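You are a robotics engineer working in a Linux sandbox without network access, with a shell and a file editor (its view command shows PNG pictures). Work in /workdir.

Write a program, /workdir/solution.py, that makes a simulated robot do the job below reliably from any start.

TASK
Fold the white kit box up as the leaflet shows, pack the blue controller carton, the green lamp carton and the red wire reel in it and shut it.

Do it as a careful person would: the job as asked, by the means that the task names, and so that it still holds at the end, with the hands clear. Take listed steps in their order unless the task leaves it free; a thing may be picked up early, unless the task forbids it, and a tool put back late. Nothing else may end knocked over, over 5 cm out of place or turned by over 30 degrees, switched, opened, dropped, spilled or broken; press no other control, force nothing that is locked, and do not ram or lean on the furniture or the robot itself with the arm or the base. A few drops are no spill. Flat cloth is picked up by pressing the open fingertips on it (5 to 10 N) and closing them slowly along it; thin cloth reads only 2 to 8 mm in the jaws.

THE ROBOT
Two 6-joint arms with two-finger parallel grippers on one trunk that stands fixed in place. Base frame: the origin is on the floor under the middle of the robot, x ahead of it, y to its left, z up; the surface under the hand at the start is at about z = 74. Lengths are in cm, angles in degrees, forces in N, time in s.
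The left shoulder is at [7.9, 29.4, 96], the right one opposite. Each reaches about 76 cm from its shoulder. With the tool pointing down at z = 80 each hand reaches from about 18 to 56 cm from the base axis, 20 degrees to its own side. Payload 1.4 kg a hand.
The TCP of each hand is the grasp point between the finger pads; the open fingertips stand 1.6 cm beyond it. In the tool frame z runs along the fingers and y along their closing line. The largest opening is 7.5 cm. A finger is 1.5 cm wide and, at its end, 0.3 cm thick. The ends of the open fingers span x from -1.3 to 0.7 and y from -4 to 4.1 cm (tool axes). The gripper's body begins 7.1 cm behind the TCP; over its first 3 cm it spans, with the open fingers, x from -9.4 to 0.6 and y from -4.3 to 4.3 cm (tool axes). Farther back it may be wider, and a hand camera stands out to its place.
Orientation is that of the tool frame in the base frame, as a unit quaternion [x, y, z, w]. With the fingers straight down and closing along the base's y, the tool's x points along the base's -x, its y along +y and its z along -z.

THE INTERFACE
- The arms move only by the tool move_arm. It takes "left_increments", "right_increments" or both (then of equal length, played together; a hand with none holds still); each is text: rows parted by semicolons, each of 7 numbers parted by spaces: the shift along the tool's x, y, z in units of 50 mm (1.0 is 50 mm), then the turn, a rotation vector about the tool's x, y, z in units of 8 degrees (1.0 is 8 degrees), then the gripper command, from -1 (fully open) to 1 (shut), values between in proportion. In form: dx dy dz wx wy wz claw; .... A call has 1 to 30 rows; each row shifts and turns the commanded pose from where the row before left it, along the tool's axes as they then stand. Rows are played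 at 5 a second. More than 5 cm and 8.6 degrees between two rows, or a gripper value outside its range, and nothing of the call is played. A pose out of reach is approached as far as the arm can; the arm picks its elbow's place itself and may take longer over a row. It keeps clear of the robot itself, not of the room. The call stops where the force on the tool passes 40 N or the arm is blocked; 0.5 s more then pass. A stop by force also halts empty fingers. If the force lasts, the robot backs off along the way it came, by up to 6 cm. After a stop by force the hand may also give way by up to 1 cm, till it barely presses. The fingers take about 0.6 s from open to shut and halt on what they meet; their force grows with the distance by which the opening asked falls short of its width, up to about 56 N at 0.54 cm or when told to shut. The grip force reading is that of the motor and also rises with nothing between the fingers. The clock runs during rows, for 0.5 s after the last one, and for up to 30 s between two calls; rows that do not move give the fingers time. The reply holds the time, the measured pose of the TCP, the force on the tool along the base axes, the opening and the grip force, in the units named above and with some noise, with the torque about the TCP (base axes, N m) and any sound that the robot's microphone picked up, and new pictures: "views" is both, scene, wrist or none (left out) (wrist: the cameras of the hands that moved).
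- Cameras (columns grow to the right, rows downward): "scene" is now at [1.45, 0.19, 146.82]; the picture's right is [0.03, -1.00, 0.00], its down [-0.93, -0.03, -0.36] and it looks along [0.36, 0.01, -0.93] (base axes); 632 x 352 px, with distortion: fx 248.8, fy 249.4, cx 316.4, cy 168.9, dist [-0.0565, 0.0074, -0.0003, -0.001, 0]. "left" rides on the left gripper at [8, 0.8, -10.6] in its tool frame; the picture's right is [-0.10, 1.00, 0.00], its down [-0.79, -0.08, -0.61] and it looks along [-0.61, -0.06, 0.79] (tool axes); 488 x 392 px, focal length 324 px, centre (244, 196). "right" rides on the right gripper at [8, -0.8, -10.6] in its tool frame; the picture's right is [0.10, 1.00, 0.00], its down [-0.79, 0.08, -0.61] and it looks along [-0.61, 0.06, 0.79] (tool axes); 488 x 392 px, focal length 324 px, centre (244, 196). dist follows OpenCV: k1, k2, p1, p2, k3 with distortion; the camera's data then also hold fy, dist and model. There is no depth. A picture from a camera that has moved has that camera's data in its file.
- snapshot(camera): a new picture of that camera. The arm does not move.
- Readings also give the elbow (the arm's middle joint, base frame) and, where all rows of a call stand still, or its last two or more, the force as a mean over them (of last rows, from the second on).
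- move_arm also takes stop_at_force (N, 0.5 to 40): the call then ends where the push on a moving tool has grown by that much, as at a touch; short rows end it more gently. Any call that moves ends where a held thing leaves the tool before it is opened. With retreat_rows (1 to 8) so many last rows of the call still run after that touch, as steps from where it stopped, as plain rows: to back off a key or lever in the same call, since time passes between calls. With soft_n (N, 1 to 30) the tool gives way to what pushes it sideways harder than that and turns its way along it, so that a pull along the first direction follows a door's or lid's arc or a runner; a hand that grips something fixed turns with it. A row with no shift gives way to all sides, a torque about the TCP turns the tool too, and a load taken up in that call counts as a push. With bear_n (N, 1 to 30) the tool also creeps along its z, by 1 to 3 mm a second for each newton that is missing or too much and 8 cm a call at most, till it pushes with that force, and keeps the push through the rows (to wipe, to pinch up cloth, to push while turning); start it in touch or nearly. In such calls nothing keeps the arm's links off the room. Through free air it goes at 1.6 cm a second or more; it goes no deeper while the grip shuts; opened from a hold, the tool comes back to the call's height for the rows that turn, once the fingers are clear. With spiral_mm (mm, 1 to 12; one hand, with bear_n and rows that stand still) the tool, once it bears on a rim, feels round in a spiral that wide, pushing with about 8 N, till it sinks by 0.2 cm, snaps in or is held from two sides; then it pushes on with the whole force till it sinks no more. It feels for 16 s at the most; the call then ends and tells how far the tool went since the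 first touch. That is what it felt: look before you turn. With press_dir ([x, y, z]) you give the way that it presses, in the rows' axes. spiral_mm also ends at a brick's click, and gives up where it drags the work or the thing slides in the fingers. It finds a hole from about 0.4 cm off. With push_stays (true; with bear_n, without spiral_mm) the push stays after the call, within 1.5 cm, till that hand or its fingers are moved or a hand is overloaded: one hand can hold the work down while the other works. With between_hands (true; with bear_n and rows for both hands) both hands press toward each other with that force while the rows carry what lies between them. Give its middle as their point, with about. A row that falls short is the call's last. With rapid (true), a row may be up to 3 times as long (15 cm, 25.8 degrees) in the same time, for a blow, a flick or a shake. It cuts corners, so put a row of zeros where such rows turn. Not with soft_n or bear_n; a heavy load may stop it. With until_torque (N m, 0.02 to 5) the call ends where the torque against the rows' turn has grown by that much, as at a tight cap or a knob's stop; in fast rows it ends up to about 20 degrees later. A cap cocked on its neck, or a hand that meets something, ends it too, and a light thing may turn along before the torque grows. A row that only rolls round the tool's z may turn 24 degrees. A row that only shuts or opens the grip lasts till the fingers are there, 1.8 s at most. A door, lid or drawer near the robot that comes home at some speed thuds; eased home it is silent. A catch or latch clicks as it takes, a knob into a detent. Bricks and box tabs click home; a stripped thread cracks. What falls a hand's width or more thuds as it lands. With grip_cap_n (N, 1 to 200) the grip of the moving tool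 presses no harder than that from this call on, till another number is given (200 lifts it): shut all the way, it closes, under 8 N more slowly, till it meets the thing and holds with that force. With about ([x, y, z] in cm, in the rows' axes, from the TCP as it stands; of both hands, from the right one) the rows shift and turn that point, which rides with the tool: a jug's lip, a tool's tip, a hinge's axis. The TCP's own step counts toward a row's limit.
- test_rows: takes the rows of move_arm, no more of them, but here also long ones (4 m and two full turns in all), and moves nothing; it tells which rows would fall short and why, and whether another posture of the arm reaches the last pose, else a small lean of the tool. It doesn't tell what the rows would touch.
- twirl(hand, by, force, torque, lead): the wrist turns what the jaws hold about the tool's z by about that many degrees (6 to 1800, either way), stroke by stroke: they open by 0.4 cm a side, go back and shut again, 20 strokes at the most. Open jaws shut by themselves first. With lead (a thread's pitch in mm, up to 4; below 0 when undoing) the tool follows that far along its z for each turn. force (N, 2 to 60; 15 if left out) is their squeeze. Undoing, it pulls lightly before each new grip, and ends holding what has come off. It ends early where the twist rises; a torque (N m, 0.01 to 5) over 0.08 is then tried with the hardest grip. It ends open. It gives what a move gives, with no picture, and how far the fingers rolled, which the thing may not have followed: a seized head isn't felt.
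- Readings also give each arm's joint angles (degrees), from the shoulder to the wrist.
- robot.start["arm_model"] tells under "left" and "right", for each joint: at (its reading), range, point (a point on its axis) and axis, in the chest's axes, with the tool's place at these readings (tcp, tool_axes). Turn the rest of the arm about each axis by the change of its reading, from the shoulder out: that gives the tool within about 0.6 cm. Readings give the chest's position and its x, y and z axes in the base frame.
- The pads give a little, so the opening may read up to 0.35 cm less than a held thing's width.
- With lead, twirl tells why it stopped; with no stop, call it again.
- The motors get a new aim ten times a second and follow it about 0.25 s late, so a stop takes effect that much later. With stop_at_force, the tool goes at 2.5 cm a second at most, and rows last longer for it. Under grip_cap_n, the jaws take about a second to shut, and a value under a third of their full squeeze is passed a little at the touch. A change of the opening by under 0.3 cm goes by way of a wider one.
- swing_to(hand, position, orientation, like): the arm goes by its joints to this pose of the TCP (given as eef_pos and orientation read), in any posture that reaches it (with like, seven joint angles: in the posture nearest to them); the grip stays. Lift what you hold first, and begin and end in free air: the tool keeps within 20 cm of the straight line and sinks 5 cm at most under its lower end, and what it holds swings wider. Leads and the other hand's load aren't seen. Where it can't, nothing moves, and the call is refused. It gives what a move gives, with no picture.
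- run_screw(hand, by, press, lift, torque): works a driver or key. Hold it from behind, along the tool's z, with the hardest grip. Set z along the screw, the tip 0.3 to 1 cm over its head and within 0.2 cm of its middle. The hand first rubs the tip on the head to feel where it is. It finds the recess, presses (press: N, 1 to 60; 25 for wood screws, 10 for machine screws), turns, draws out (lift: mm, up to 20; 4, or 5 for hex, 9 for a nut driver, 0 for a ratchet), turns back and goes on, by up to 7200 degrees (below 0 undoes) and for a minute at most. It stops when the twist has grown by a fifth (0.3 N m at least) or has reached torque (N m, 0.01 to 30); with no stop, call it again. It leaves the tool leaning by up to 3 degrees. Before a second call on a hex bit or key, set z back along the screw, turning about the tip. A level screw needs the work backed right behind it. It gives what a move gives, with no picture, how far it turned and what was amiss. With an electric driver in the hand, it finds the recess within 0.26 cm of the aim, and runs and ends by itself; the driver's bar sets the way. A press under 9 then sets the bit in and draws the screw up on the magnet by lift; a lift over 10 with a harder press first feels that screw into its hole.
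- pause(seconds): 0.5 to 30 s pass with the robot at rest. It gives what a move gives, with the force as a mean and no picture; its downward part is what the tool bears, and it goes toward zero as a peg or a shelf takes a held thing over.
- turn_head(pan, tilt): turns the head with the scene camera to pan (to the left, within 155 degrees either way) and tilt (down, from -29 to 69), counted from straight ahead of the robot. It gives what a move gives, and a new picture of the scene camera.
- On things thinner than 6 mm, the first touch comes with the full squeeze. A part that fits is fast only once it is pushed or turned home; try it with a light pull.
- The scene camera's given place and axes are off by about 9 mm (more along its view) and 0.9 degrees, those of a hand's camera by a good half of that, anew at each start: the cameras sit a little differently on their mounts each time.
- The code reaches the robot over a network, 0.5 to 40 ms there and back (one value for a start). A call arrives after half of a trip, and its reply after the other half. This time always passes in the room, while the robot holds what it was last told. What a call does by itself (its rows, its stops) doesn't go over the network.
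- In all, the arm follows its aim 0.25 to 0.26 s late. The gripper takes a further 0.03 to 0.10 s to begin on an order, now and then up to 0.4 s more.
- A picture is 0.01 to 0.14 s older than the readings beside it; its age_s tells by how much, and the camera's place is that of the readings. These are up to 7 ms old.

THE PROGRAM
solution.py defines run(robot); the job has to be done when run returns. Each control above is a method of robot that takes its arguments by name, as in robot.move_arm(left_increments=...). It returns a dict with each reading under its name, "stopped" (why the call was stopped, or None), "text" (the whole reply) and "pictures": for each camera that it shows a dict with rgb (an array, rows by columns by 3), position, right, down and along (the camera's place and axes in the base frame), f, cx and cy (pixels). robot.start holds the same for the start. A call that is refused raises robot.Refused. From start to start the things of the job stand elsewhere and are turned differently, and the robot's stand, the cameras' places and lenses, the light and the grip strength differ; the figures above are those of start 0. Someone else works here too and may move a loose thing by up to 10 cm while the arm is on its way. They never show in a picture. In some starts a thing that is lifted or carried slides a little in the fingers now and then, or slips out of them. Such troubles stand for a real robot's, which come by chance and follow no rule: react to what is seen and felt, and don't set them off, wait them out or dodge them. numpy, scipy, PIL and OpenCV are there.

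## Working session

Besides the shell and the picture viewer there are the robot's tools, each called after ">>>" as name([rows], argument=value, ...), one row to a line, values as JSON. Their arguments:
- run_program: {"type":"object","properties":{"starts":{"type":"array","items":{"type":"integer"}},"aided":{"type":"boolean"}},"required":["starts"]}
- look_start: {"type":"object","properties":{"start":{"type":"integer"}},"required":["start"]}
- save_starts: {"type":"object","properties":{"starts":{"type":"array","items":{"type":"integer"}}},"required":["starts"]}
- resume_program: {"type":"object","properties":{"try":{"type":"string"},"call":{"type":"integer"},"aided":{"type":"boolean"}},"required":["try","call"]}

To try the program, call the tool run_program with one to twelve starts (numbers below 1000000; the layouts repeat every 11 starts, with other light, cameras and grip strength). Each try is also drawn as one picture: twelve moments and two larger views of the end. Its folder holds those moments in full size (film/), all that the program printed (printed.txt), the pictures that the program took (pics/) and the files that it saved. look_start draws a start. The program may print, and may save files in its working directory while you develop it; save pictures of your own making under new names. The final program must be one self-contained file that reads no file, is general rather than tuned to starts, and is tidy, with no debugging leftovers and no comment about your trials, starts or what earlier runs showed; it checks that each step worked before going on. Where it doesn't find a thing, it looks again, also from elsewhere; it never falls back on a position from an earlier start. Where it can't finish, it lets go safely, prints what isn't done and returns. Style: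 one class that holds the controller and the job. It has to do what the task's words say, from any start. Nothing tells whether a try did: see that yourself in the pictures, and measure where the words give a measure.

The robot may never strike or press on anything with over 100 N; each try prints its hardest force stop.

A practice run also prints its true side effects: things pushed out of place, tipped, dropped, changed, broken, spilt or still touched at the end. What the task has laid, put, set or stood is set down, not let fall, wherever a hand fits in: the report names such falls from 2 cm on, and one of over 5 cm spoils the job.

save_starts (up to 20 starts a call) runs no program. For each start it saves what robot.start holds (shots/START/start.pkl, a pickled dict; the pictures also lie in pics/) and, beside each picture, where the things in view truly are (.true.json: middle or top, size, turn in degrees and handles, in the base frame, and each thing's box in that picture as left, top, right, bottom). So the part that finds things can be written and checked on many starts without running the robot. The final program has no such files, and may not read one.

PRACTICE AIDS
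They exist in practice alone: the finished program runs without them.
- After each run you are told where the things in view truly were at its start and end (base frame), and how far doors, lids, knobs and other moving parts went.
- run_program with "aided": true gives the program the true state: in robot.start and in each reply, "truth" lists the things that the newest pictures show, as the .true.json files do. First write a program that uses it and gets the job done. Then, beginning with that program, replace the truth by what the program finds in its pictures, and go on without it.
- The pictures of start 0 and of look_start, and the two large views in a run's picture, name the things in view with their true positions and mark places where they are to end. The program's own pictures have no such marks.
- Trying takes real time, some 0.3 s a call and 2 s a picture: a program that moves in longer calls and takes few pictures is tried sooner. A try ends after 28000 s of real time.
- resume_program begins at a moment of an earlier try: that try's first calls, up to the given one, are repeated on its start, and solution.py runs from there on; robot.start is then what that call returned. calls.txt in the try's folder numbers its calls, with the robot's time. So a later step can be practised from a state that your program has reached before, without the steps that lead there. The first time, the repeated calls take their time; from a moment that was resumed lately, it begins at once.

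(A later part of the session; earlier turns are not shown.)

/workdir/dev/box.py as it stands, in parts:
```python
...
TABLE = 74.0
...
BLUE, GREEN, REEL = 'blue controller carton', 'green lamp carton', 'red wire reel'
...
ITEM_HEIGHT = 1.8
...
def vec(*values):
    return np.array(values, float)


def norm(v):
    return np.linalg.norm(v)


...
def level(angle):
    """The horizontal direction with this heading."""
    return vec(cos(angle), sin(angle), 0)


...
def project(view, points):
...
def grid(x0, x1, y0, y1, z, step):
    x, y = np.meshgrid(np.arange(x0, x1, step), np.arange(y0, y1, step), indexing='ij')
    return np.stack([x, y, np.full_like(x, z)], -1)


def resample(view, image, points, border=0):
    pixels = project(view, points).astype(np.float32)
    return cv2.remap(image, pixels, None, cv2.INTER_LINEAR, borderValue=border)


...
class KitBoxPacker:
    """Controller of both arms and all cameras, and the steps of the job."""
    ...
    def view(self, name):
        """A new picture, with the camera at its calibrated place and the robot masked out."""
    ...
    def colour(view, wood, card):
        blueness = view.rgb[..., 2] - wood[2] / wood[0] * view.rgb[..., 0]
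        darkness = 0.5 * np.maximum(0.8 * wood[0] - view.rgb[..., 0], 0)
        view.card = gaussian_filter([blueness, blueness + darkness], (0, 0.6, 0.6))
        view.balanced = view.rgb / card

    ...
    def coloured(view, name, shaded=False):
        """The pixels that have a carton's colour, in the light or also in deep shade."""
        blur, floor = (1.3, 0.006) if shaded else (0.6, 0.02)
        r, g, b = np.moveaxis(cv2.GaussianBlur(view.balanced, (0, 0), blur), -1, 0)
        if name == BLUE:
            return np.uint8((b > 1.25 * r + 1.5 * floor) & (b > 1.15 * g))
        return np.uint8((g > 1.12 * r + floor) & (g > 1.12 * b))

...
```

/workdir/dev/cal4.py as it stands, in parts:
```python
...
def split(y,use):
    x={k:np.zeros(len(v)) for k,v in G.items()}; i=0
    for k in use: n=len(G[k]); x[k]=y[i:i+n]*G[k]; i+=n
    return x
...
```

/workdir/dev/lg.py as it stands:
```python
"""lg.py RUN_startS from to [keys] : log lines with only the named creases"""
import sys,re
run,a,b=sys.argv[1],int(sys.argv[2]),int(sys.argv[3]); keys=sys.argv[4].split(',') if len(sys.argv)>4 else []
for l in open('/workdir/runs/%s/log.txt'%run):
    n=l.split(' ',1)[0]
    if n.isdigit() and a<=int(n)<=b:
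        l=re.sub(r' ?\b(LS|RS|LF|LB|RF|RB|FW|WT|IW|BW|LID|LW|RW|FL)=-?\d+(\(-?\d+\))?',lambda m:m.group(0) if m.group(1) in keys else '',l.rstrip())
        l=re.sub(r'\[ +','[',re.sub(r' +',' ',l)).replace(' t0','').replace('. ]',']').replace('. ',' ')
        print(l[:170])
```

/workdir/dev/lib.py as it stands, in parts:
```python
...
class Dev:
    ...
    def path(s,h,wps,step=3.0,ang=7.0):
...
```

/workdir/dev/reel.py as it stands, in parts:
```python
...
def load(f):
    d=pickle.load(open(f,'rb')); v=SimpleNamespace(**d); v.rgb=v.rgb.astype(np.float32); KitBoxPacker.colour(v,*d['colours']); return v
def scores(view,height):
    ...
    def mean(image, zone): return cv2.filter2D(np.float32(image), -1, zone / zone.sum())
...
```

```bash
cd /workdir; grep TROUBLE runs/089_start*/log.txt | cut -c10-140; n=$(grep "MARK 11" runs/089_start95/log.txt | cut -d' ' -f1); python3 dev/lg.py 089_start95 $n $((n+100)) | grep -v hardest | cut -c1-130
```

```text
start89/log.txt:69 TROUBLE the green lamp carton is not between the fingers ['clear_table', 'park', 'pick']
start94/log.txt:877 TROUBLE the right hand is held back ['shut_lid', 'swing_lid', 'steer']
start95/log.txt:898 TROUBLE a hand was stopped on its way: stopped in row 16 (right hand): the held thing left the tool; the comman
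start95/log.txt:934 TROUBLE not found: red wire reel ['pack', 'locate']
start95/log.txt:966 TROUBLE not found: red wire reel ['pack', 'locate']
start95/log.txt:998 TROUBLE not found: red wire reel ['pack', 'locate']
start95/log.txt:1030 TROUBLE not found: red wire reel ['pack', 'locate']
start95/log.txt:1062 TROUBLE not found: red wire reel ['pack', 'locate']
start95/log.txt:1094 TROUBLE not found: red wire reel ['pack', 'locate']
889 MARK 11 pack the green lamp carton clock 1402.1 real 1561
890 look 0.91 box [35.8 1.7 -181.7] err [-0.4 0.1 0.3]
891 item red s [28.9 -37.8 0] err [-0.2 0.4 0]
892 pick/travel r[5.8 39.9 6.6] F[0 0 2] w7.5 B36.2,1.6,178
894 item red r [29 -38.3 0] err [-0.1 -0.1 0]
895 pick/settle r[5.6 40.2 2.8] F[1 0 2] w7.5 B36.2,1.6,178
896 pack/pick r[5.6 40.2 0.7] F[0 0 1] w7.5 B36.2,1.6,178
897 pick/grip r[5.7 40.1 0.5] F[0 0 0] w4.7 B36.2,1.6,178
898 ! stopped in row 16 (right hand): the held thing left the tool; the commanded pose is now the measured one
898 pack/travel r[-1.6 15.3 7.4] F[-3 -1 -1] w3.0 B36.2,1.6,178
898 TROUBLE a hand was stopped on its way: stopped in row 16 (right hand): the held thing left the tool; the commanded pose is now
898 <lambda> r[-1.6 15.3 7.4] F[-3 -1 -1] w3.0 B36.2,1.6,178
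899 back_off/withdraw r[-1.8 15.2 7.6] F[0 -1 -2] w1.8 B36.2,1.6,178
900 back_off/withdraw r[-1.7 15.3 7.6] F[-4 -1 0] w4.5 B36.2,1.6,178
901 back_off/withdraw B36.2,1.6,178
902 retire/travel B36.2,1.6,178
903 travel/anchor B36.2,1.6,178
904 look 0.89 box [35.8 1.7 -181.7] err [-0.4 0.1 0.3]
905 item red s None
907 item red r None
909 item red l None
910 locate/travel B36.2,1.6,178
911 travel/anchor B36.2,1.6,178
912 item red s None
914 item red r None
916 item red l None
917 locate/travel B36.2,1.6,178
918 item red s None
920 item red r None
922 item red l None
923 locate/travel B36.2,1.6,178
924 item red s None
926 item red r None
928 item red l None
929 locate/travel B36.2,1.6,178
930 item red s None
932 item red r None
934 item red l None
934 TROUBLE not found: red wire reel ['pack', 'locate']
934 <lambda> B36.2,1.6,178
935 retire/travel B36.2,1.6,178
936 retire/travel B36.2,1.6,178
937 look 0.87 box [35.8 1.7 -181.7] err [-0.4 0.1 0.3]
938 item red s None
940 item red r None
942 item red l None
943 locate/travel B36.2,1.6,178
944 item red s None
946 item red r None
948 item red l None
949 locate/travel B36.2,1.6,178
950 item red s None
952 item red r None
954 item red l None
955 locate/travel B36.2,1.6,178
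956 item red s None
958 item red r None
960 item red l None
961 locate/travel B36.2,1.6,178
962 item red s None
964 item red r None
966 item red l None
966 TROUBLE not found: red wire reel ['pack', 'locate']
966 <lambda> B36.2,1.6,178
967 retire/travel B36.2,1.6,178
968 retire/travel B36.2,1.6,178
969 look 0.89 box [35.8 1.7 -181.7] err [-0.4 0.1 0.3]
970 item red s None
972 item red r None
974 item red l None
975 locate/travel B36.2,1.6,178
976 item red s None
978 item red r None
980 item red l None
981 locate/travel B36.2,1.6,178
982 item red s None
984 item red r None
986 item red l None
987 locate/travel B36.2,1.6,178
988 item red s None
```

```bash
cd /workdir && python3 - <<'EOF'
import pickle,cv2,numpy as np
ims=[]
for n in (905,907):
    v=pickle.load(open('/workdir/runs/089_start95/v%04d.pkl'%n,'rb')); im=v['rgb'][...,::-1]
    if n==905: im=cv2.resize(im[80:276,280:524],None,fx=2,fy=2,interpolation=cv2.INTER_CUBIC)
    ims.append(im); print(v['T']['red wire reel'])
cv2.imwrite('/workdir/tmp/a.png',np.hstack(ims))
EOF
python3 dev/lg.py 089_start94 868 880 BW,LID,FL | cut -c1-130; python3 dev/lg.py 089_start89 60 70 | cut -c1-130; tail -5 runs/089_start95/printed.txt
```

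```text
{'name': 'red wire reel', 'centre': [40.3, -17.7, 75.2], 'size': [4.8, 4.8, 1.8], 'yaw': 132.0, 'tilt': 180, 'foot_top_z': [74.3, 76.1]}
{'name': 'red wire reel', 'centre': [40.3, -17.7, 75.2], 'size': [4.8, 4.8, 1.8], 'yaw': 132.0, 'tilt': 180, 'foot_top_z': [74.3, 76.1]}
868 follow/steer r[0.2 11.5 9.9] F[0 1 -1] w7.5 BW=78 LID=7 FL=60 B35.9,1.9,-180
869 follow/steer r[0.2 9.5 10.2] F[0 1 -2] w7.5 BW=87 LID=7 FL=60 B35.9,1.9,-180
870 follow/steer r[0.1 8.1 10.3] F[4 2 0] w7.5 BW=90 LID=12 FL=60 B35.9,1.9,-180
871 follow/steer r[-0.2 6.9 8.7] F[0 3 4] w7.5 BW=90 LID=23 FL=59 B35.9,1.9,-180
872 swing_lid/steer r[-0.1 6.5 7.4] F[0 2 4] w7.5 BW=90 LID=32 FL=59 B35.9,1.9,-179
873 swing_lid/steer r[-0.1 6.6 6.9] F[2 1 4] w7.5 BW=90 LID=34 FL=59 B35.9,1.9,-179
874 swing_lid/steer r[-0.1 5.7 6.5] F[-1 3 2] w7.5 BW=90 LID=44 FL=59 B35.9,1.9,-179
875 swing_lid/steer r[0.2 4.6 6] F[1 9 4] w7.5 BW=90 LID=55 FL=59 B35.9,1.9,-180
876 swing_lid/steer r[0.2 4.6 6.1] F[1 12 4] w7.4 BW=91 LID=55 FL=59 B35.9,1.9,-180
877 swing_lid/steer r[0.3 4.6 6.2] F[3 14 5] w7.4 BW=91 LID=55 FL=60 B35.9,1.9,-180
877 TROUBLE the right hand is held back ['shut_lid', 'swing_lid', 'steer']
877 <lambda> r[0.3 4.6 6.2] F[3 14 5] w7.4 BW=91 LID=55 FL=60 B35.9,1.9,-180
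878 back_off/withdraw r[0.3 4.7 6.4] F[-4 0 0] w7.5 BW=90 LID=55 FL=59 B35.9,1.9,-180
879 back_off/withdraw r[0.4 4.6 6.4] F[-4 2 0] w7.5 BW=90 LID=55 FL=59 B35.8,1.9,-180
880 back_off/withdraw r[-0.1 9.9 11.9] F[-1 0 -2] w7.5 BW=68 LID=35 FL=59 B35.8,1.9,-180
60 release/grip l[-22.9 -14.5 0.6] F[-1 2 -1] w6.0 B33.1,9.7,-116
61 park/release l[-23.2 -14.2 7.8] F[-1 0 -1] w6.0 B33.1,9.7,-116
62 retire/travel B33.1,9.7,-116
63 item blue s [28.8 38.1 -1.5] err [-1.1 1.5 -0.5]
63 item gree s [27.7 -27.1 156.8] err [-0.2 1.5 3.8]
63 item red s [37.6 -23.6 0] err [-0.3 1.7 0]
64 pick/travel r[36.5 12 6.7] F[1 0 1] w7.5 B33.1,9.7,-116
66 item gree r [27.7 -27.7 -25.7] err [-0.2 0.9 1.3]
67 pick/settle r[37.1 12.4 2.9] F[-1 0 2] w7.5 B33.1,9.7,-116
68 park/pick r[37.2 12.2 0.5] F[0 -1 2] w7.5 B33.1,9.7,-116
69 pick/grip r[37.1 12.4 0.5] F[0 1 0] w0.0 B33.1,9.7,-116
69 TROUBLE the green lamp carton is not between the fingers ['clear_table', 'park', 'pick']
69 prepare r[37.1 12.4 0.5] F[0 1 0] w0.0 B33.1,9.7,-116
70 back_off/withdraw r[37.1 12.3 0.5] F[-1 0 -2] w0.0 B33.1,9.7,-116
FAILED not found: red wire reel
```

View /workdir/tmp/a.png

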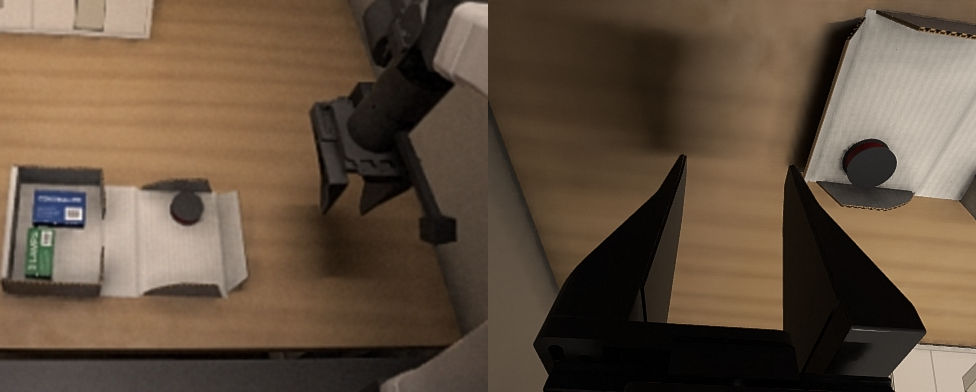

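```bash
cd /workdir && cat > tmp/r3.py <<'EOF'
import sys; sys.path.insert(0,'/workdir/dev')
from reel import *
ims=[]
for f in ['089_start95/v0905','089_start95/v0907','089_start95/v0920','089_start84/v0001','089_start88/v0001','089_start90/v0001']:
    g=glob.glob('/workdir/runs/'+f+'.pkl') or sorted(glob.glob('/workdir/runs/'+f.split('/')[0]+'/v*.pkl'))
    v=load(g[0])
    r,g_,b=np.moveaxis(cv2.GaussianBlur(v.balanced,(0,0),0.6),-1,0)
    red=(r>1.7*g_+0.01)&(r>1.7*b)&(b>0.7*g_)
    im=(np.sqrt(np.clip(v.balanced,0,1))*255).astype(np.uint8)[...,::-1].copy(); im[v.mask>0]//=2; im[red]=(255,0,255)
    can=np.zeros((392,632,3),np.uint8); can[:im.shape[0],:im.shape[1]]=im; ims.append(can)
    p=project(v,vec(*v.T[REEL]['centre'])).astype(int); w=v.balanced[max(0,p[1]-25):p[1]+25,max(0,p[0]-25):p[0]+25].reshape(-1,3)
    if len(w): k=np.argsort(-(w[:,0]+.01)/(w[:,1]+.02))[:12]; print(f,w[k].mean(0).round(3),red.sum(),(v.colours[0]/v.colours[1]).round(2))
cv2.imwrite('/workdir/tmp/a.png',np.vstack([np.hstack(ims[:3]),np.hstack(ims[3:])]))
EOF
python3 tmp/r3.py
```

```text
089_start95/v0905 [0.229 0.136 0.136] 6 [0.74 0.63 0.49]
089_start95/v0907 [0.276 0.047 0.052] 245 [0.76 0.62 0.47]
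089_start95/v0920 [0.291 0.279 0.276] 43 [0.76 0.62 0.47]
089_start84/v0001 [0.196 0.08  0.072] 24 [0.74 0.63 0.5 ]
089_start88/v0001 [0.269 0.129 0.121] 43 [0.74 0.61 0.47]
089_start90/v0001 [0.19  0.067 0.049] 22 [0.73 0.6  0.46]
```

View /workdir/tmp/a.png

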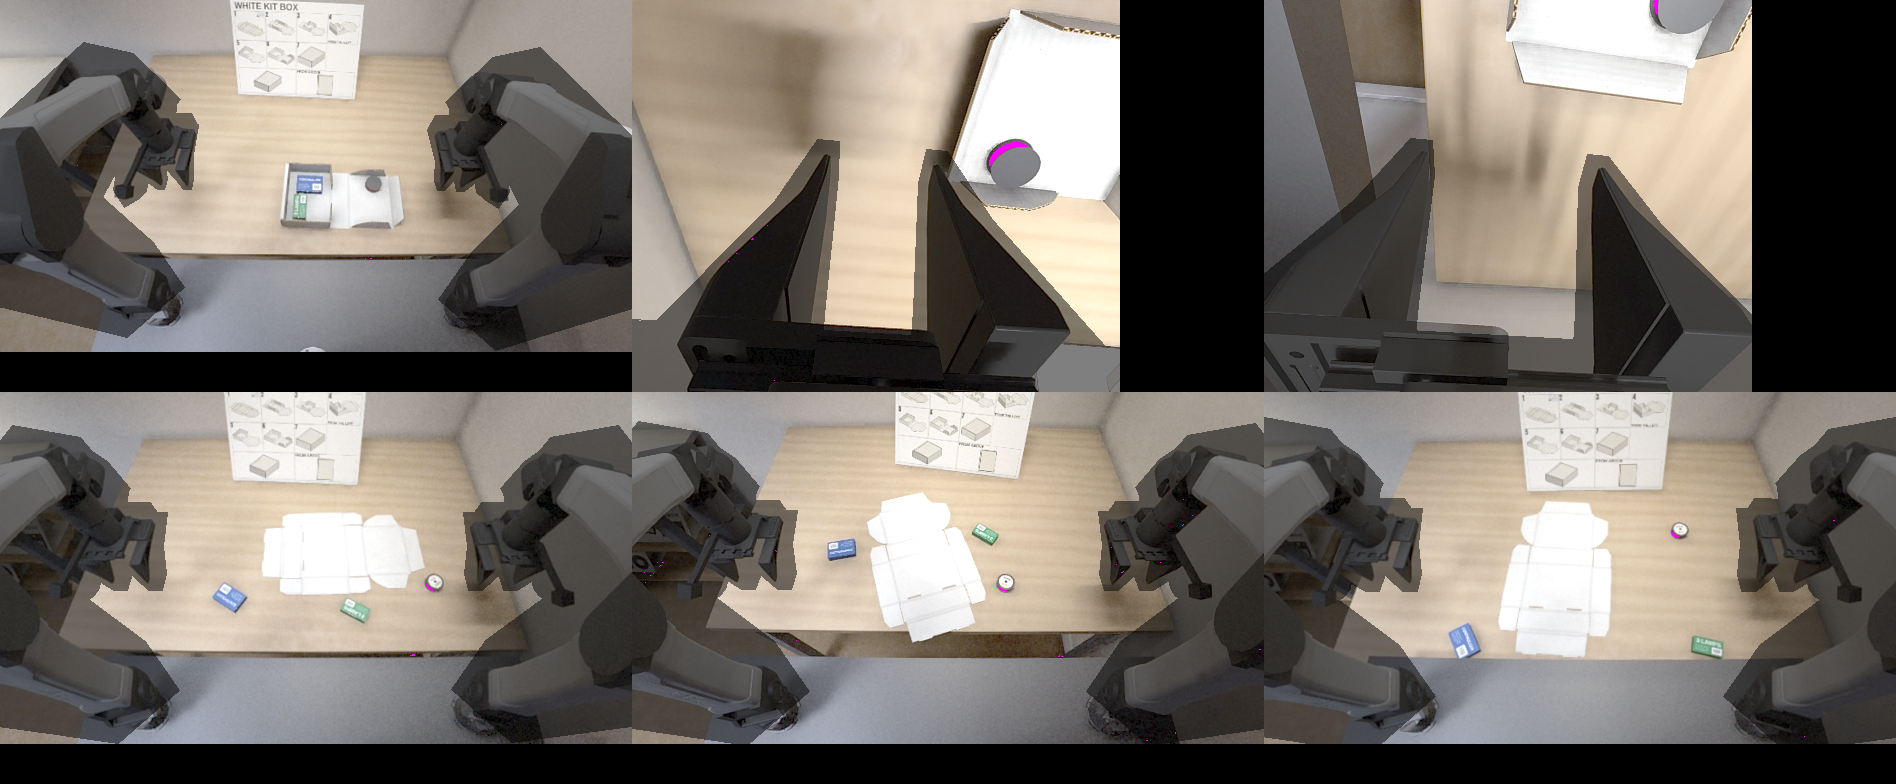

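```bash
cd /workdir && cat > dev/reel2.py <<'EOF'
"""face-down reel score, tried on saved views with the label painted out"""
import sys; sys.path.insert(0,'/workdir/dev')
from reel import *
def paint(v,t):
    c=vec(*t['centre'])+0.9*Z
    ring=lambda r:project(v,c+np.array([r*level(a) for a in range(0,360,10)]))
    if ((c-v.p)@v.R[:,2])<5: return
    # find the label's true pixel place by the label score, as the camera's pose has an error
    table,score=scores(v,c[2]-1.8-TABLE); d=np.linalg.norm(table[...,:2]-c[:2],axis=-1); k=np.unravel_index((score*(d<2.2)).argmax(),score.shape)
    if score[k]<0.23: return None
    c=table[k]
    px=ring(2.1).astype(int); px=px[(px>=0).all(1)&(px[:,0]<v.rgb.shape[1])&(px[:,1]<v.rgb.shape[0])]
    col=np.percentile(v.rgb[px[:,1],px[:,0]],30,axis=0)
    m=np.zeros(v.rgb.shape[:2],np.uint8); cv2.fillConvexPoly(m,(ring(2.1)*16).astype(np.int32),1,shift=4)
    v.rgb[m>0]=col; KitBoxPacker.colour(v,*v.colours); return c
def dark(view,height):
    step=0.12
    table = grid(12, 70, -55, 58, TABLE + height + ITEM_HEIGHT, step)
    seen = resample(view, view.mask | KitBoxPacker.coloured(view, GREEN), table, 1) == 0
    seen &= (table - view.p) @ view.R[:, 2] > 5
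    red, green, blue = np.moveaxis(resample(view, view.balanced, table), -1, 0)
    light=np.log(0.03+np.maximum(green,blue)+4*np.maximum(0,red-1.4*green))
    yy=np.mgrid[-24:25,-24:25]; radius=np.linalg.norm(yy,axis=0)*step; compass=np.arctan2(*yy)//(np.pi/4)%8
    def mean(image, zone): return cv2.filter2D(np.float32(image), -1, zone / zone.sum())
    inner,outer=(radius>1.9)&(radius<2.3),(radius>2.5)&(radius<2.8)
    mid=mean(light,radius<1.9)
    steps=np.sort([mean(light,outer&(compass==k))-np.maximum(mid,mean(light,inner&(compass==k))) for k in range(8)],0)
    ok=mean(seen, radius < 2.3) > 0.93
    return table,np.clip(steps,-1,1)*ok
V={'s2':lambda s:s[2],'s1-3':lambda s:s[1:4].mean(0),'s0-3':lambda s:s[:4].mean(0),'s2-4':lambda s:s[2:5].mean(0),'mean':lambda s:s.mean(0),'mix':lambda s:(s[1]+s[2]+s.mean(0))/3}
def one2(f):
    v=load(f); t=v.T.get(REEL)
    if not t: return None
    h=t['centre'][2]-0.9-TABLE
    if h>3: cv2.circle(v.mask, project(v, vec(*t['centre'])-0.45*Z).astype(int).tolist(), 130, 0, -1)
    c=vec(*t['centre']) if t['tilt']>170 else paint(v,t)
    table,steps=dark(v,h); out={}
    d=np.linalg.norm(table[...,:2]-(t['centre'] if c is None else c)[:2],axis=-1)
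    for n,fn in V.items():
        s=fn(steps); k=np.unravel_index((s*(d>4)).argmax(),s.shape); j=np.unravel_index((s*(d<2)).argmax(),s.shape)
        out[n]=(s[j] if c is not None else np.nan,s[k],d[j],project(v,table[k]).round(0))
    return f,v.name,h,out
if __name__=='__main__':
    r=pickle.load(open('/workdir/tmp/reel.pkl','rb'))
    fs=[x[0] for x in r if x[2]>3][::2]+[x[0] for x in r if x[2]<=3 and x[1]=='scene'][::9]+[x[0] for x in r if x[2]<=3 and x[1]!='scene'][::4]+['/workdir/runs/089_start95/v%04d.pkl'%n for n in (905,907,912,918,924,930)]
    with Pool(2) as p: r=[x for x in p.map(one2,fs) if x]
    pickle.dump(r,open('/workdir/tmp/reel2.pkl','wb'))
    for tag,sel in (('held',lambda x:x[2]>3),('scene',lambda x:x[2]<=3 and x[1]=='scene'),('hand',lambda x:x[2]<=3 and x[1]!='scene'),('real',lambda x:'089_start95' in x[0])):
        q=[x for x in r if sel(x)]
        for n in V: print(tag,n,len(q),'true',np.nanpercentile([x[3][n][0] for x in q],[0,5,20,50]).round(2),'false',np.percentile([x[3][n][1] for x in q],[50,90,98,100]).round(2),'off',np.percentile([x[3][n][2] for x in q if x[3][n][0]>0],[50,90,100]).round(2))
EOF
time python3 dev/reel2.py
```

```text
held s2 28 true [0.7  0.72 0.77 0.86] false [0.05 0.12 0.13 0.13] off [0.27 0.4  0.49]
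held s1-3 28 true [0.63 0.72 0.76 0.86] false [0.   0.1  0.12 0.13] off [0.27 0.36 0.49]
held s0-3 28 true [0.62 0.63 0.7  0.76] false [0.   0.04 0.09 0.09] off [0.27 0.38 0.49]
held s2-4 28 true [0.73 0.79 0.84 0.92] false [0.1  0.16 0.18 0.2 ] off [0.27 0.48 0.49]
held mean 28 true [0.73 0.78 0.83 0.87] false [0.1  0.23 0.26 0.28] off [0.27 0.38 0.49]
held mix 28 true [0.65 0.69 0.75 0.83] false [0.   0.11 0.14 0.15] off [0.27 0.38 0.49]
scene s2 82 true [0.1  0.15 0.28 0.42] false [0.13 0.21 0.27 0.29] off [0.17 1.01 1.68]
scene s1-3 82 true [0.06 0.12 0.23 0.38] false [0.11 0.17 0.26 0.27] off [0.17 1.06 1.58]
scene s0-3 82 true [0.04 0.08 0.16 0.29] false [0.08 0.13 0.15 0.17] off [0.17 1.1  1.98]
scene s2-4 82 true [0.17 0.24 0.35 0.48] false [0.18 0.26 0.34 0.37] off [0.17 1.17 1.6 ]
scene mean 82 true [0.21 0.25 0.32 0.5 ] false [0.25 0.33 0.43 0.45] off [0.12 1.33 1.48]
scene mix 82 true [0.08 0.12 0.22 0.37] false [0.13 0.18 0.25 0.25] off [0.17 1.01 1.58]
hand s2 119 true [0.05 0.12 0.44 0.57] false [0.09 0.16 0.2  0.26] off [0.24 0.8  1.82]
hand s1-3 119 true [0.07 0.16 0.39 0.54] false [0.07 0.12 0.14 0.19] off [0.17 0.6  1.59]
hand s0-3 119 true [0.   0.05 0.31 0.45] false [0.05 0.08 0.1  0.13] off [0.17 0.71 1.59]
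hand s2-4 119 true [0.2  0.37 0.54 0.67] false [0.13 0.2  0.28 0.33] off [0.24 0.54 1.5 ]
hand mean 119 true [0.17 0.38 0.52 0.62] false [0.17 0.24 0.34 0.36] off [0.17 0.61 1.5 ]
hand mix 119 true [0.08 0.16 0.38 0.55] false [0.09 0.12 0.14 0.18] off [0.24 0.61 1.59]
real s2 6 true [0.42 0.44 0.49 0.51] false [0.15 0.15 0.15 0.15] off [1.01 1.3  1.59]
real s1-3 6 true [0.35 0.36 0.36 0.38] false [0.13 0.14 0.14 0.14] off [1.06 1.33 1.59]
real s0-3 6 true [0.24 0.24 0.25 0.28] false [0.08 0.09 0.09 0.09] off [1.01 1.33 1.59]
real s2-4 6 true [0.57 0.57 0.58 0.6 ] false [0.19 0.2  0.2  0.2 ] off [1.17 1.36 1.5 ]
real mean 6 true [0.58 0.58 0.59 0.59] false [0.27 0.28 0.28 0.28] off [1.33 1.42 1.5 ]
real mix 6 true [0.34 0.34 0.34 0.37] false [0.13 0.13 0.14 0.14] off [1.01 1.3  1.59]
real	1m52.211s
user	3m25.604s
sys	0m13.532s
```

```bash
cd /workdir; ls; wc -l src/*.py; sed -n 300,440p src/c_vision.py
```

```text
dev
pics
runs
shots
solution.py
src
start0
tmp
  357 src/a_head.py
  280 src/b_motion.py
  384 src/c_vision.py
  199 src/d_items.py
  250 src/e_fold.py
  149 src/f_wall.py
   56 src/g_pack.py
  128 src/h_lid.py
   32 src/y_job.py
    4 src/z_run.py
 1839 total
                    height=19)
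        for tilt in (60, 54, 66):
            self.call('turn_head', pan=0, tilt=tilt)
            view = self.view('scene')
            self.box = vec(40, 0, 0)
            _, self.box = self.search_box(view, range(0, 360, 4), self.bend)
            spread = np.r_[2, 2, 5, np.zeros(len(CREASES)), HEAD_ERRORS]
            fit = self.fit([view], self.box, self.bend, spread, 1.5)
            if fit.share > 0.6:
                break
        else:
            raise Trouble('the flat blank is not to be seen')
        self.box = fit.box
        view = fit.cameras[0]
        table = grid(8, 95, -25, 25, TABLE, 0.5)
        depth, _ = cast(panel_frames(self.box, self.bend), view.p, table.reshape(-1, 3) - view.p)
        bare = cv2.erode((depth > 2).reshape(table.shape[:2]).astype(np.uint8), np.ones((5, 5))) > 0
        seen, red = self.cardness(view, table), resample(view, view.rgb, table)[..., 0]
        wood = (seen < -0.3) & (red > 0.6 * self.colours['scene'][0][0])
        self.table_edge = table[np.argmax(wood.sum(1) > 0.5 * bare.sum(1)), 0, 0]
        upright = cv2.erode(((seen > -0.2) & bare).astype(np.uint8), np.ones((15, 7)), anchor=(3, 0))
        beyond = table[upright.any(1) & (table[:, 0, 0] > self.table_edge + 35), 0, 0]
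        self.leaflet = beyond.min() if len(beyond) else 80

    @staticmethod
    def coloured(view, name, shaded=False):
        """The pixels that have a carton's colour, in the light or also in deep shade."""
        blur, floor = (1.3, 0.006) if shaded else (0.6, 0.02)
        r, g, b = np.moveaxis(cv2.GaussianBlur(view.balanced, (0, 0), blur), -1, 0)
        if name == BLUE:
            return np.uint8((b > 1.25 * r + 1.5 * floor) & (b > 1.15 * g))
        return np.uint8((g > 1.12 * r + floor) & (g > 1.12 * b))

    def find_carton(self, view, name, height, shaded=False):
        """Centre and heading of a carton whose bottom is this high, from its coloured outline."""
        blobs = cv2.morphologyEx(self.coloured(view, name, shaded), cv2.MORPH_CLOSE, np.ones((5, 5)))
        length, width = ITEMS[name]
        corners = np.array([(x * length / 2, y * width / 2, z * ITEM_HEIGHT)
                            for x in (1, -1) for y in (1, -1) for z in (0, 1)])
        compass = np.array([level(angle)[:2] for angle in range(0, 360, 10)]).T
        top, found = TABLE + height + ITEM_HEIGHT, []
        for contour in cv2.findContours(blobs, cv2.RETR_EXTERNAL, cv2.CHAIN_APPROX_SIMPLE)[0]:
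            outline = on_plane(view, cv2.convexHull(contour), top)[:, :2].astype(np.float32)
            x, y = outline.mean(0)
            if not (0.5 < cv2.contourArea(outline) / (length * width) < 2.2 and 12 < x < 75 and abs(y) < 55):
                continue
            extent = (outline @ compass).max(0)

            def misses(pose):
                ends = vec(*pose[:2], TABLE + height) + corners @ turn(Z, pose[2]).T - view.p
                shadow = view.p + ends * (top - view.p[2]) / ends[:, 2:]
                return np.r_[(shadow[:, :2] @ compass).max(0) - extent - pose[3], pose[3]]

            found += [least_squares(misses, (x, y, yaw, 0.1), loss='cauchy', f_scale=0.15)
                      for yaw in (0, 45, 90, 135)]
        found = [fit for fit in found if np.median(abs(fit.fun)) < 0.3 and abs(fit.x[3] - 0.2) < 0.6]
        if found:
            return min(found, key=lambda fit: fit.cost).x[:3]
        return None if shaded else self.find_carton(view, name, height, shaded=True)

    def find_reel(self, view, height):
        """Centre of the reel whose bottom is this high: a white label inside a dark rim."""
        step = 0.12
        table = grid(12, 70, -55, 58, TABLE + height + ITEM_HEIGHT, step)
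        seen = resample(view, view.mask | self.coloured(view, GREEN), table, 1) == 0
        seen &= (table - view.p) @ view.R[:, 2] > 5
        red, _, blue = np.moveaxis(np.sqrt(resample(view, view.balanced, table)), -1, 0)
        white, shade = np.minimum(red, blue), 0.3 * red + 0.7 * blue
        radius = np.linalg.norm(np.mgrid[-20:21, -20:21], axis=0) * step
        label, rim = (radius > 0.6) & (radius < 1.55), (radius > 1.95) & (radius < 2.3)
        compass = np.arctan2(*np.mgrid[-20:21, -20:21]) // (np.pi / 3) % 6

        def mean(image, zone):
            return cv2.filter2D(np.float32(image), -1, zone / zone.sum())

        steps = np.sort([mean(white, label & (compass == k)) - mean(shade, rim & (compass == k))
                         for k in range(6)], 0)
        score = (steps[0] + steps[1] + steps.mean(0)) / 3 / (mean(white, label) + 0.1)
        score *= mean(seen, radius < 2.3) > 0.93
        row, column = np.unravel_index(score.argmax(), score.shape)
        return vec(*table[row, column, :2], 0) if score[row, column] > 0.23 else None

    def find_item(self, view, name, height=0.0):
        return self.find_reel(view, height) if name == REEL else self.find_carton(view, name, height)
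```

```bash
cd /workdir; cat dev/reel2.py; cat dev/harness.py; cat dev/wrapper.py
```

```text
"""face-down reel score, tried on saved views with the label painted out"""
import sys; sys.path.insert(0,'/workdir/dev')
from reel import *
def paint(v,t):
    c=vec(*t['centre'])+0.9*Z
    ring=lambda r:project(v,c+np.array([r*level(a) for a in range(0,360,10)]))
    if ((c-v.p)@v.R[:,2])<5: return
    # find the label's true pixel place by the label score, as the camera's pose has an error
    table,score=scores(v,c[2]-1.8-TABLE); d=np.linalg.norm(table[...,:2]-c[:2],axis=-1); k=np.unravel_index((score*(d<2.2)).argmax(),score.shape)
    if score[k]<0.23: return None
    c=table[k]
    px=ring(2.1).astype(int); px=px[(px>=0).all(1)&(px[:,0]<v.rgb.shape[1])&(px[:,1]<v.rgb.shape[0])]
    col=np.percentile(v.rgb[px[:,1],px[:,0]],30,axis=0)
    m=np.zeros(v.rgb.shape[:2],np.uint8); cv2.fillConvexPoly(m,(ring(2.1)*16).astype(np.int32),1,shift=4)
    v.rgb[m>0]=col; KitBoxPacker.colour(v,*v.colours); return c
def dark(view,height):
    step=0.12
    table = grid(12, 70, -55, 58, TABLE + height + ITEM_HEIGHT, step)
    seen = resample(view, view.mask | KitBoxPacker.coloured(view, GREEN), table, 1) == 0
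    seen &= (table - view.p) @ view.R[:, 2] > 5
    red, green, blue = np.moveaxis(resample(view, view.balanced, table), -1, 0)
    light=np.log(0.03+np.maximum(green,blue)+4*np.maximum(0,red-1.4*green))
    yy=np.mgrid[-24:25,-24:25]; radius=np.linalg.norm(yy,axis=0)*step; compass=np.arctan2(*yy)//(np.pi/4)%8
    def mean(image, zone): return cv2.filter2D(np.float32(image), -1, zone / zone.sum())
    inner,outer=(radius>1.9)&(radius<2.3),(radius>2.5)&(radius<2.8)
    mid=mean(light,radius<1.9)
    steps=np.sort([mean(light,outer&(compass==k))-np.maximum(mid,mean(light,inner&(compass==k))) for k in range(8)],0)
    ok=mean(seen, radius < 2.3) > 0.93
    return table,np.clip(steps,-1,1)*ok
V={'s2':lambda s:s[2],'s1-3':lambda s:s[1:4].mean(0),'s0-3':lambda s:s[:4].mean(0),'s2-4':lambda s:s[2:5].mean(0),'mean':lambda s:s.mean(0),'mix':lambda s:(s[1]+s[2]+s.mean(0))/3}
def one2(f):
    v=load(f); t=v.T.get(REEL)
    if not t: return None
    h=t['centre'][2]-0.9-TABLE
    if h>3: cv2.circle(v.mask, project(v, vec(*t['centre'])-0.45*Z).astype(int).tolist(), 130, 0, -1)
    c=vec(*t['centre']) if t['tilt']>170 else paint(v,t)
    table,steps=dark(v,h); out={}
    d=np.linalg.norm(table[...,:2]-(t['centre'] if c is None else c)[:2],axis=-1)
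    for n,fn in V.items():
        s=fn(steps); k=np.unravel_index((s*(d>4)).argmax(),s.shape); j=np.unravel_index((s*(d<2)).argmax(),s.shape)
        out[n]=(s[j] if c is not None else np.nan,s[k],d[j],project(v,table[k]).round(0))
    return f,v.name,h,out
if __name__=='__main__':
    r=pickle.load(open('/workdir/tmp/reel.pkl','rb'))
    fs=[x[0] for x in r if x[2]>3][::2]+[x[0] for x in r if x[2]<=3 and x[1]=='scene'][::9]+[x[0] for x in r if x[2]<=3 and x[1]!='scene'][::4]+['/workdir/runs/089_start95/v%04d.pkl'%n for n in (905,907,912,918,924,930)]
    with Pool(2) as p: r=[x for x in p.map(one2,fs) if x]
    pickle.dump(r,open('/workdir/tmp/reel2.pkl','wb'))
    for tag,sel in (('held',lambda x:x[2]>3),('scene',lambda x:x[2]<=3 and x[1]=='scene'),('hand',lambda x:x[2]<=3 and x[1]!='scene'),('real',lambda x:'089_start95' in x[0])):
        q=[x for x in r if sel(x)]
        for n in V: print(tag,n,len(q),'true',np.nanpercentile([x[3][n][0] for x in q],[0,5,20,50]).round(2),'false',np.percentile([x[3][n][1] for x in q],[50,90,98,100]).round(2),'off',np.percentile([x[3][n][2] for x in q if x[3][n][0]>0],[50,90,100]).round(2))
"""dev wrapper: logs against truth, checkpoints and resume"""
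import sys,glob,pickle,time,traceback,os
sys.path.insert(0,'/workdir/dev')
from box import *
np.set_printoptions(precision=2,suppress=True,linewidth=200)
SH={'left side':'LS','right side':'RS','left front ear':'LF','left back ear':'LB','right front ear':'RF','right back ear':'RB','front wall':'FW','wall top':'WT','inner wall':'IW','back wall':'BW','lid':'LID','left wing':'LW','right wing':'RW','flap':'FL'}
class Dev(KitBoxPacker):
    last={}; until=None; watch=(); verbose=False
    def __init__(s,robot):
        s.f=open('log.txt','a'); s.t0=time.time()
        if 'arm_model' in robot.start and robot.start['clock']<0.01:
            s.n=0; s.T={}; s.stage=0; super().__init__(robot); s.note(robot.start)
        else:
            key=(round(robot.start['clock'],1),tuple(robot.start['left_eef_pos']),tuple(robot.start['right_eef_pos'])); best=None
            for f in sorted(glob.glob('/workdir/runs/*/ck*.key')):
                k=pickle.load(open(f,'rb')); d=abs(k[0]-key[0])+norm(np.subtract(k[1],key[1]))+norm(np.subtract(k[2],key[2]))
                if best is None or d<=best[0]: best=d,f
            assert best[0]<0.6,best
            s.__dict__.update(pickle.load(open(best[1][:-4]+'.pkl','rb'))); s.robot=robot; s.P('resumed',best); s.__dict__.setdefault('lead',{h:np.zeros(3) for h in HANDS}); s.__dict__.setdefault('loose',set(ITEMS)); s.__dict__.setdefault('working',{}); s.__dict__.setdefault('carrying',None); s.__dict__.setdefault('reel_end',None); s.__dict__.setdefault('adrift',set(HANDS)); s.bend={k:v*(abs(v)>3.9) for k,v in s.bend.items()}
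    def P(s,*a): print(s.n,*a,file=s.f,flush=True)
    def note(s,r):
        for t in r.get('truth') or []:
            s.T[t['name'].replace('white kit box ','').replace('lid wing','wing').replace('lid flap','flap').replace('white kit box','box')]=t
    def call(s,control,**kw):
        r=super().call(control,**kw); s.last=kw; s.n+=1; s.note(r)
        if control!='snapshot':
            for l in r['text'].split('\n'):
                if not l.startswith(('clock','left_','right_','chest','head pan','left joints','right joints','stops so far')): s.P('  !',l[:170])
        if s.verbose and control!='snapshot' and kw.get('seconds')!=0.5: s.rep(sys._getframe(1).f_code.co_name)
        return r
    def rep(s,tag=''):
        st=[f.name for f in traceback.extract_stack() if f.filename.endswith('box.py') and f.name not in('call','play','move','go','persist')]
        b=s.T.get('box'); t=' '
        for h in HANDS if s.box is not None else ():
            p,R=s.pose(h); Rb=turn(Z,s.box[2])
            if p[2]<TABLE+14 and (h+'_increments' in s.last or 'seconds' in s.last or not s.verbose): t+='%s%s F%s w%.1f '%(h[0],((p-s.at(0,0,0))@Rb).round(1),(s.force(h)@Rb).round(0).astype(int),s.width(h))
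        s.P('/'.join(st[-2:])+t+' '.join('%s=%.0f'%(SH[k],s.T[k]['now']) for k in s.watch if k in s.T and abs(s.T[k]['now'])>1.5),*(['B%.1f,%.1f,%d t%d'%(*b['centre'][:2],b['yaw'],b['tilt'])] if b else []))
    def view(s,name):
        v=super().view(name)
        pickle.dump(dict(name=v.name,p=v.p,R=v.R,lens=v.lens,dist=v.dist,mask=v.mask,rgb=v.rgb.astype(np.uint8),colours=s.colours[name],box=s.box,bend=dict(s.bend),T=dict(s.T)),open('v%04d.pkl'%s.n,'wb')); return v
    def compare(s):
        b=s.T.get('box')
        t='box %s'%s.box.round(1)+(' err %s'%vec(*(s.box[:2]-b['centre'][:2]),wrap(s.box[2]-b['yaw'])).round(1) if b else '')
        return t+' '+' '.join('%s=%.0f%s'%(SH[k],v,'(%.0f)'%s.T[k]['now'] if k in s.T and abs(v-s.T[k]['now'])>2.5 else '') for k,v in s.bend.items() if abs(v)>3 or abs(s.T.get(k,{'now':0})['now'])>3)
    def look(s,*a,**kw):
        f=super().look(*a,**kw); s.P('look',''.join(c[0] for c in a),'%.2f'%f.share,s.compare()); return f
    def survey(s):
        super().survey(); s.P('survey',s.compare(),'edge',s.table_edge,'leaflet',s.leaflet)
    def calibrate(s):
        t=time.time(); super().calibrate(); s.P('calibrated',s.compare(),len(s.sightings[-1][1]),'tips',[len(v) for v in s.tips.values()],'%.0fs'%(time.time()-t),*[(s.nominal[h].at-s.arm[h].at).round(1) for h in HANDS])
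    def find_item(s,view,name,height=0.):
        p=super().find_item(view,name,height); t=s.T.get(name)
        s.P('item',name[:4],view.name[0],None if p is None else p.round(1),'' if p is None or not t else 'err %s'%vec(*(p[:2]-t['centre'][:2]),0 if name==REEL else wrap(2*(p[2]-t['yaw']))/2).round(1)); return p
    def persist(s,action,*a,**kw):
        def logged(*a):
            try: return action(*a)
            except Trouble as e:
                s.P('TROUBLE',e,[f.name for f in traceback.extract_tb(e.__traceback__)][1:]); s.rep()
                if getattr(s,'strict',False): raise RuntimeError(e)
                raise
        return super().persist(logged,*a,**kw)
    def mark(s,tag):
        s.call('pause',seconds=0.5); s.P('MARK',tag,'clock',s.read['clock'],'real %.0f'%(time.time()-s.t0))
        pickle.dump((round(s.read['clock'],1),tuple(s.read['left_eef_pos']),tuple(s.read['right_eef_pos'])),open('ck%04d.key'%s.n,'wb'))
        d={k:v for k,v in s.__dict__.items() if k not in('robot','f','t0','until','watch','verbose','strict')}; d['read']={k:v for k,v in s.read.items() if k not in('pictures','truth')}
        pickle.dump(d,open('ck%04d.pkl'%s.n,'wb'))
    def work(s):
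        steps=s.steps()
        try:
            while s.stage<min(len(steps),s.until or 99):
                s.working={}; steps[s.stage][1](); s.stage+=1; s.mark('%d %s'%(s.stage,steps[s.stage-1][0]))
        except Exception as e:
            s.P('FAILED',repr(e)[:100],[(f.name,f.lineno) for f in traceback.extract_tb(e.__traceback__)][-4:]); print('FAILED',str(e)[:80])
class Dropper(Dev):
    """lets items go on the way into the box: drops = {name: [(x, y in box frame), ...]}"""
    drops={}
    def travel(s,goals,height=10,**kw):
        name=sys._getframe(1).f_locals.get('name')
        if s.carrying and sys._getframe(1).f_code.co_name=='pack' and s.drops.get(name):
            (hand,(p,R,o)),=goals.items(); x,y,spin=s.drops[name].pop(0)
            super().travel({hand:(s.at(x,y,6.9),turn(Z,spin)@R,0)},height); s.carrying=None
            s.move({hand:[(*s.aim(hand),OPEN)]},wait=4); s.view('scene'); t=s.T[name]
            s.P('DROPPED',name[:4],(x,y),'->',((np.array(t['centre'])-s.at(0,0,0))@turn(Z,s.box[2])).round(1),'tilt',t['tilt'],'yaw',t['yaw'])
            raise Trouble('simulated slip')
        return super().travel(goals,height,**kw)
class Redo(Dev):
    """gives up after the first tucks, to try the second attempt at the lid"""
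    fails=1
    def press_lid(s,hand):
        if s.fails>0:
            s.fails-=1; raise Trouble('simulated jam')
        super().press_lid(hand)
    early=0
    def on_flap(s,angle,bend):
        if angle>=160 and s.early>0:
            s.early-=1; raise Trouble('simulated early jam')
        return super().on_flap(angle,bend)
import sys; sys.path.insert(0,'/workdir/dev')
from harness import *
def run(robot):
    s=Dev(robot); s.verbose=True; s.watch=list(SH); s.work()
```

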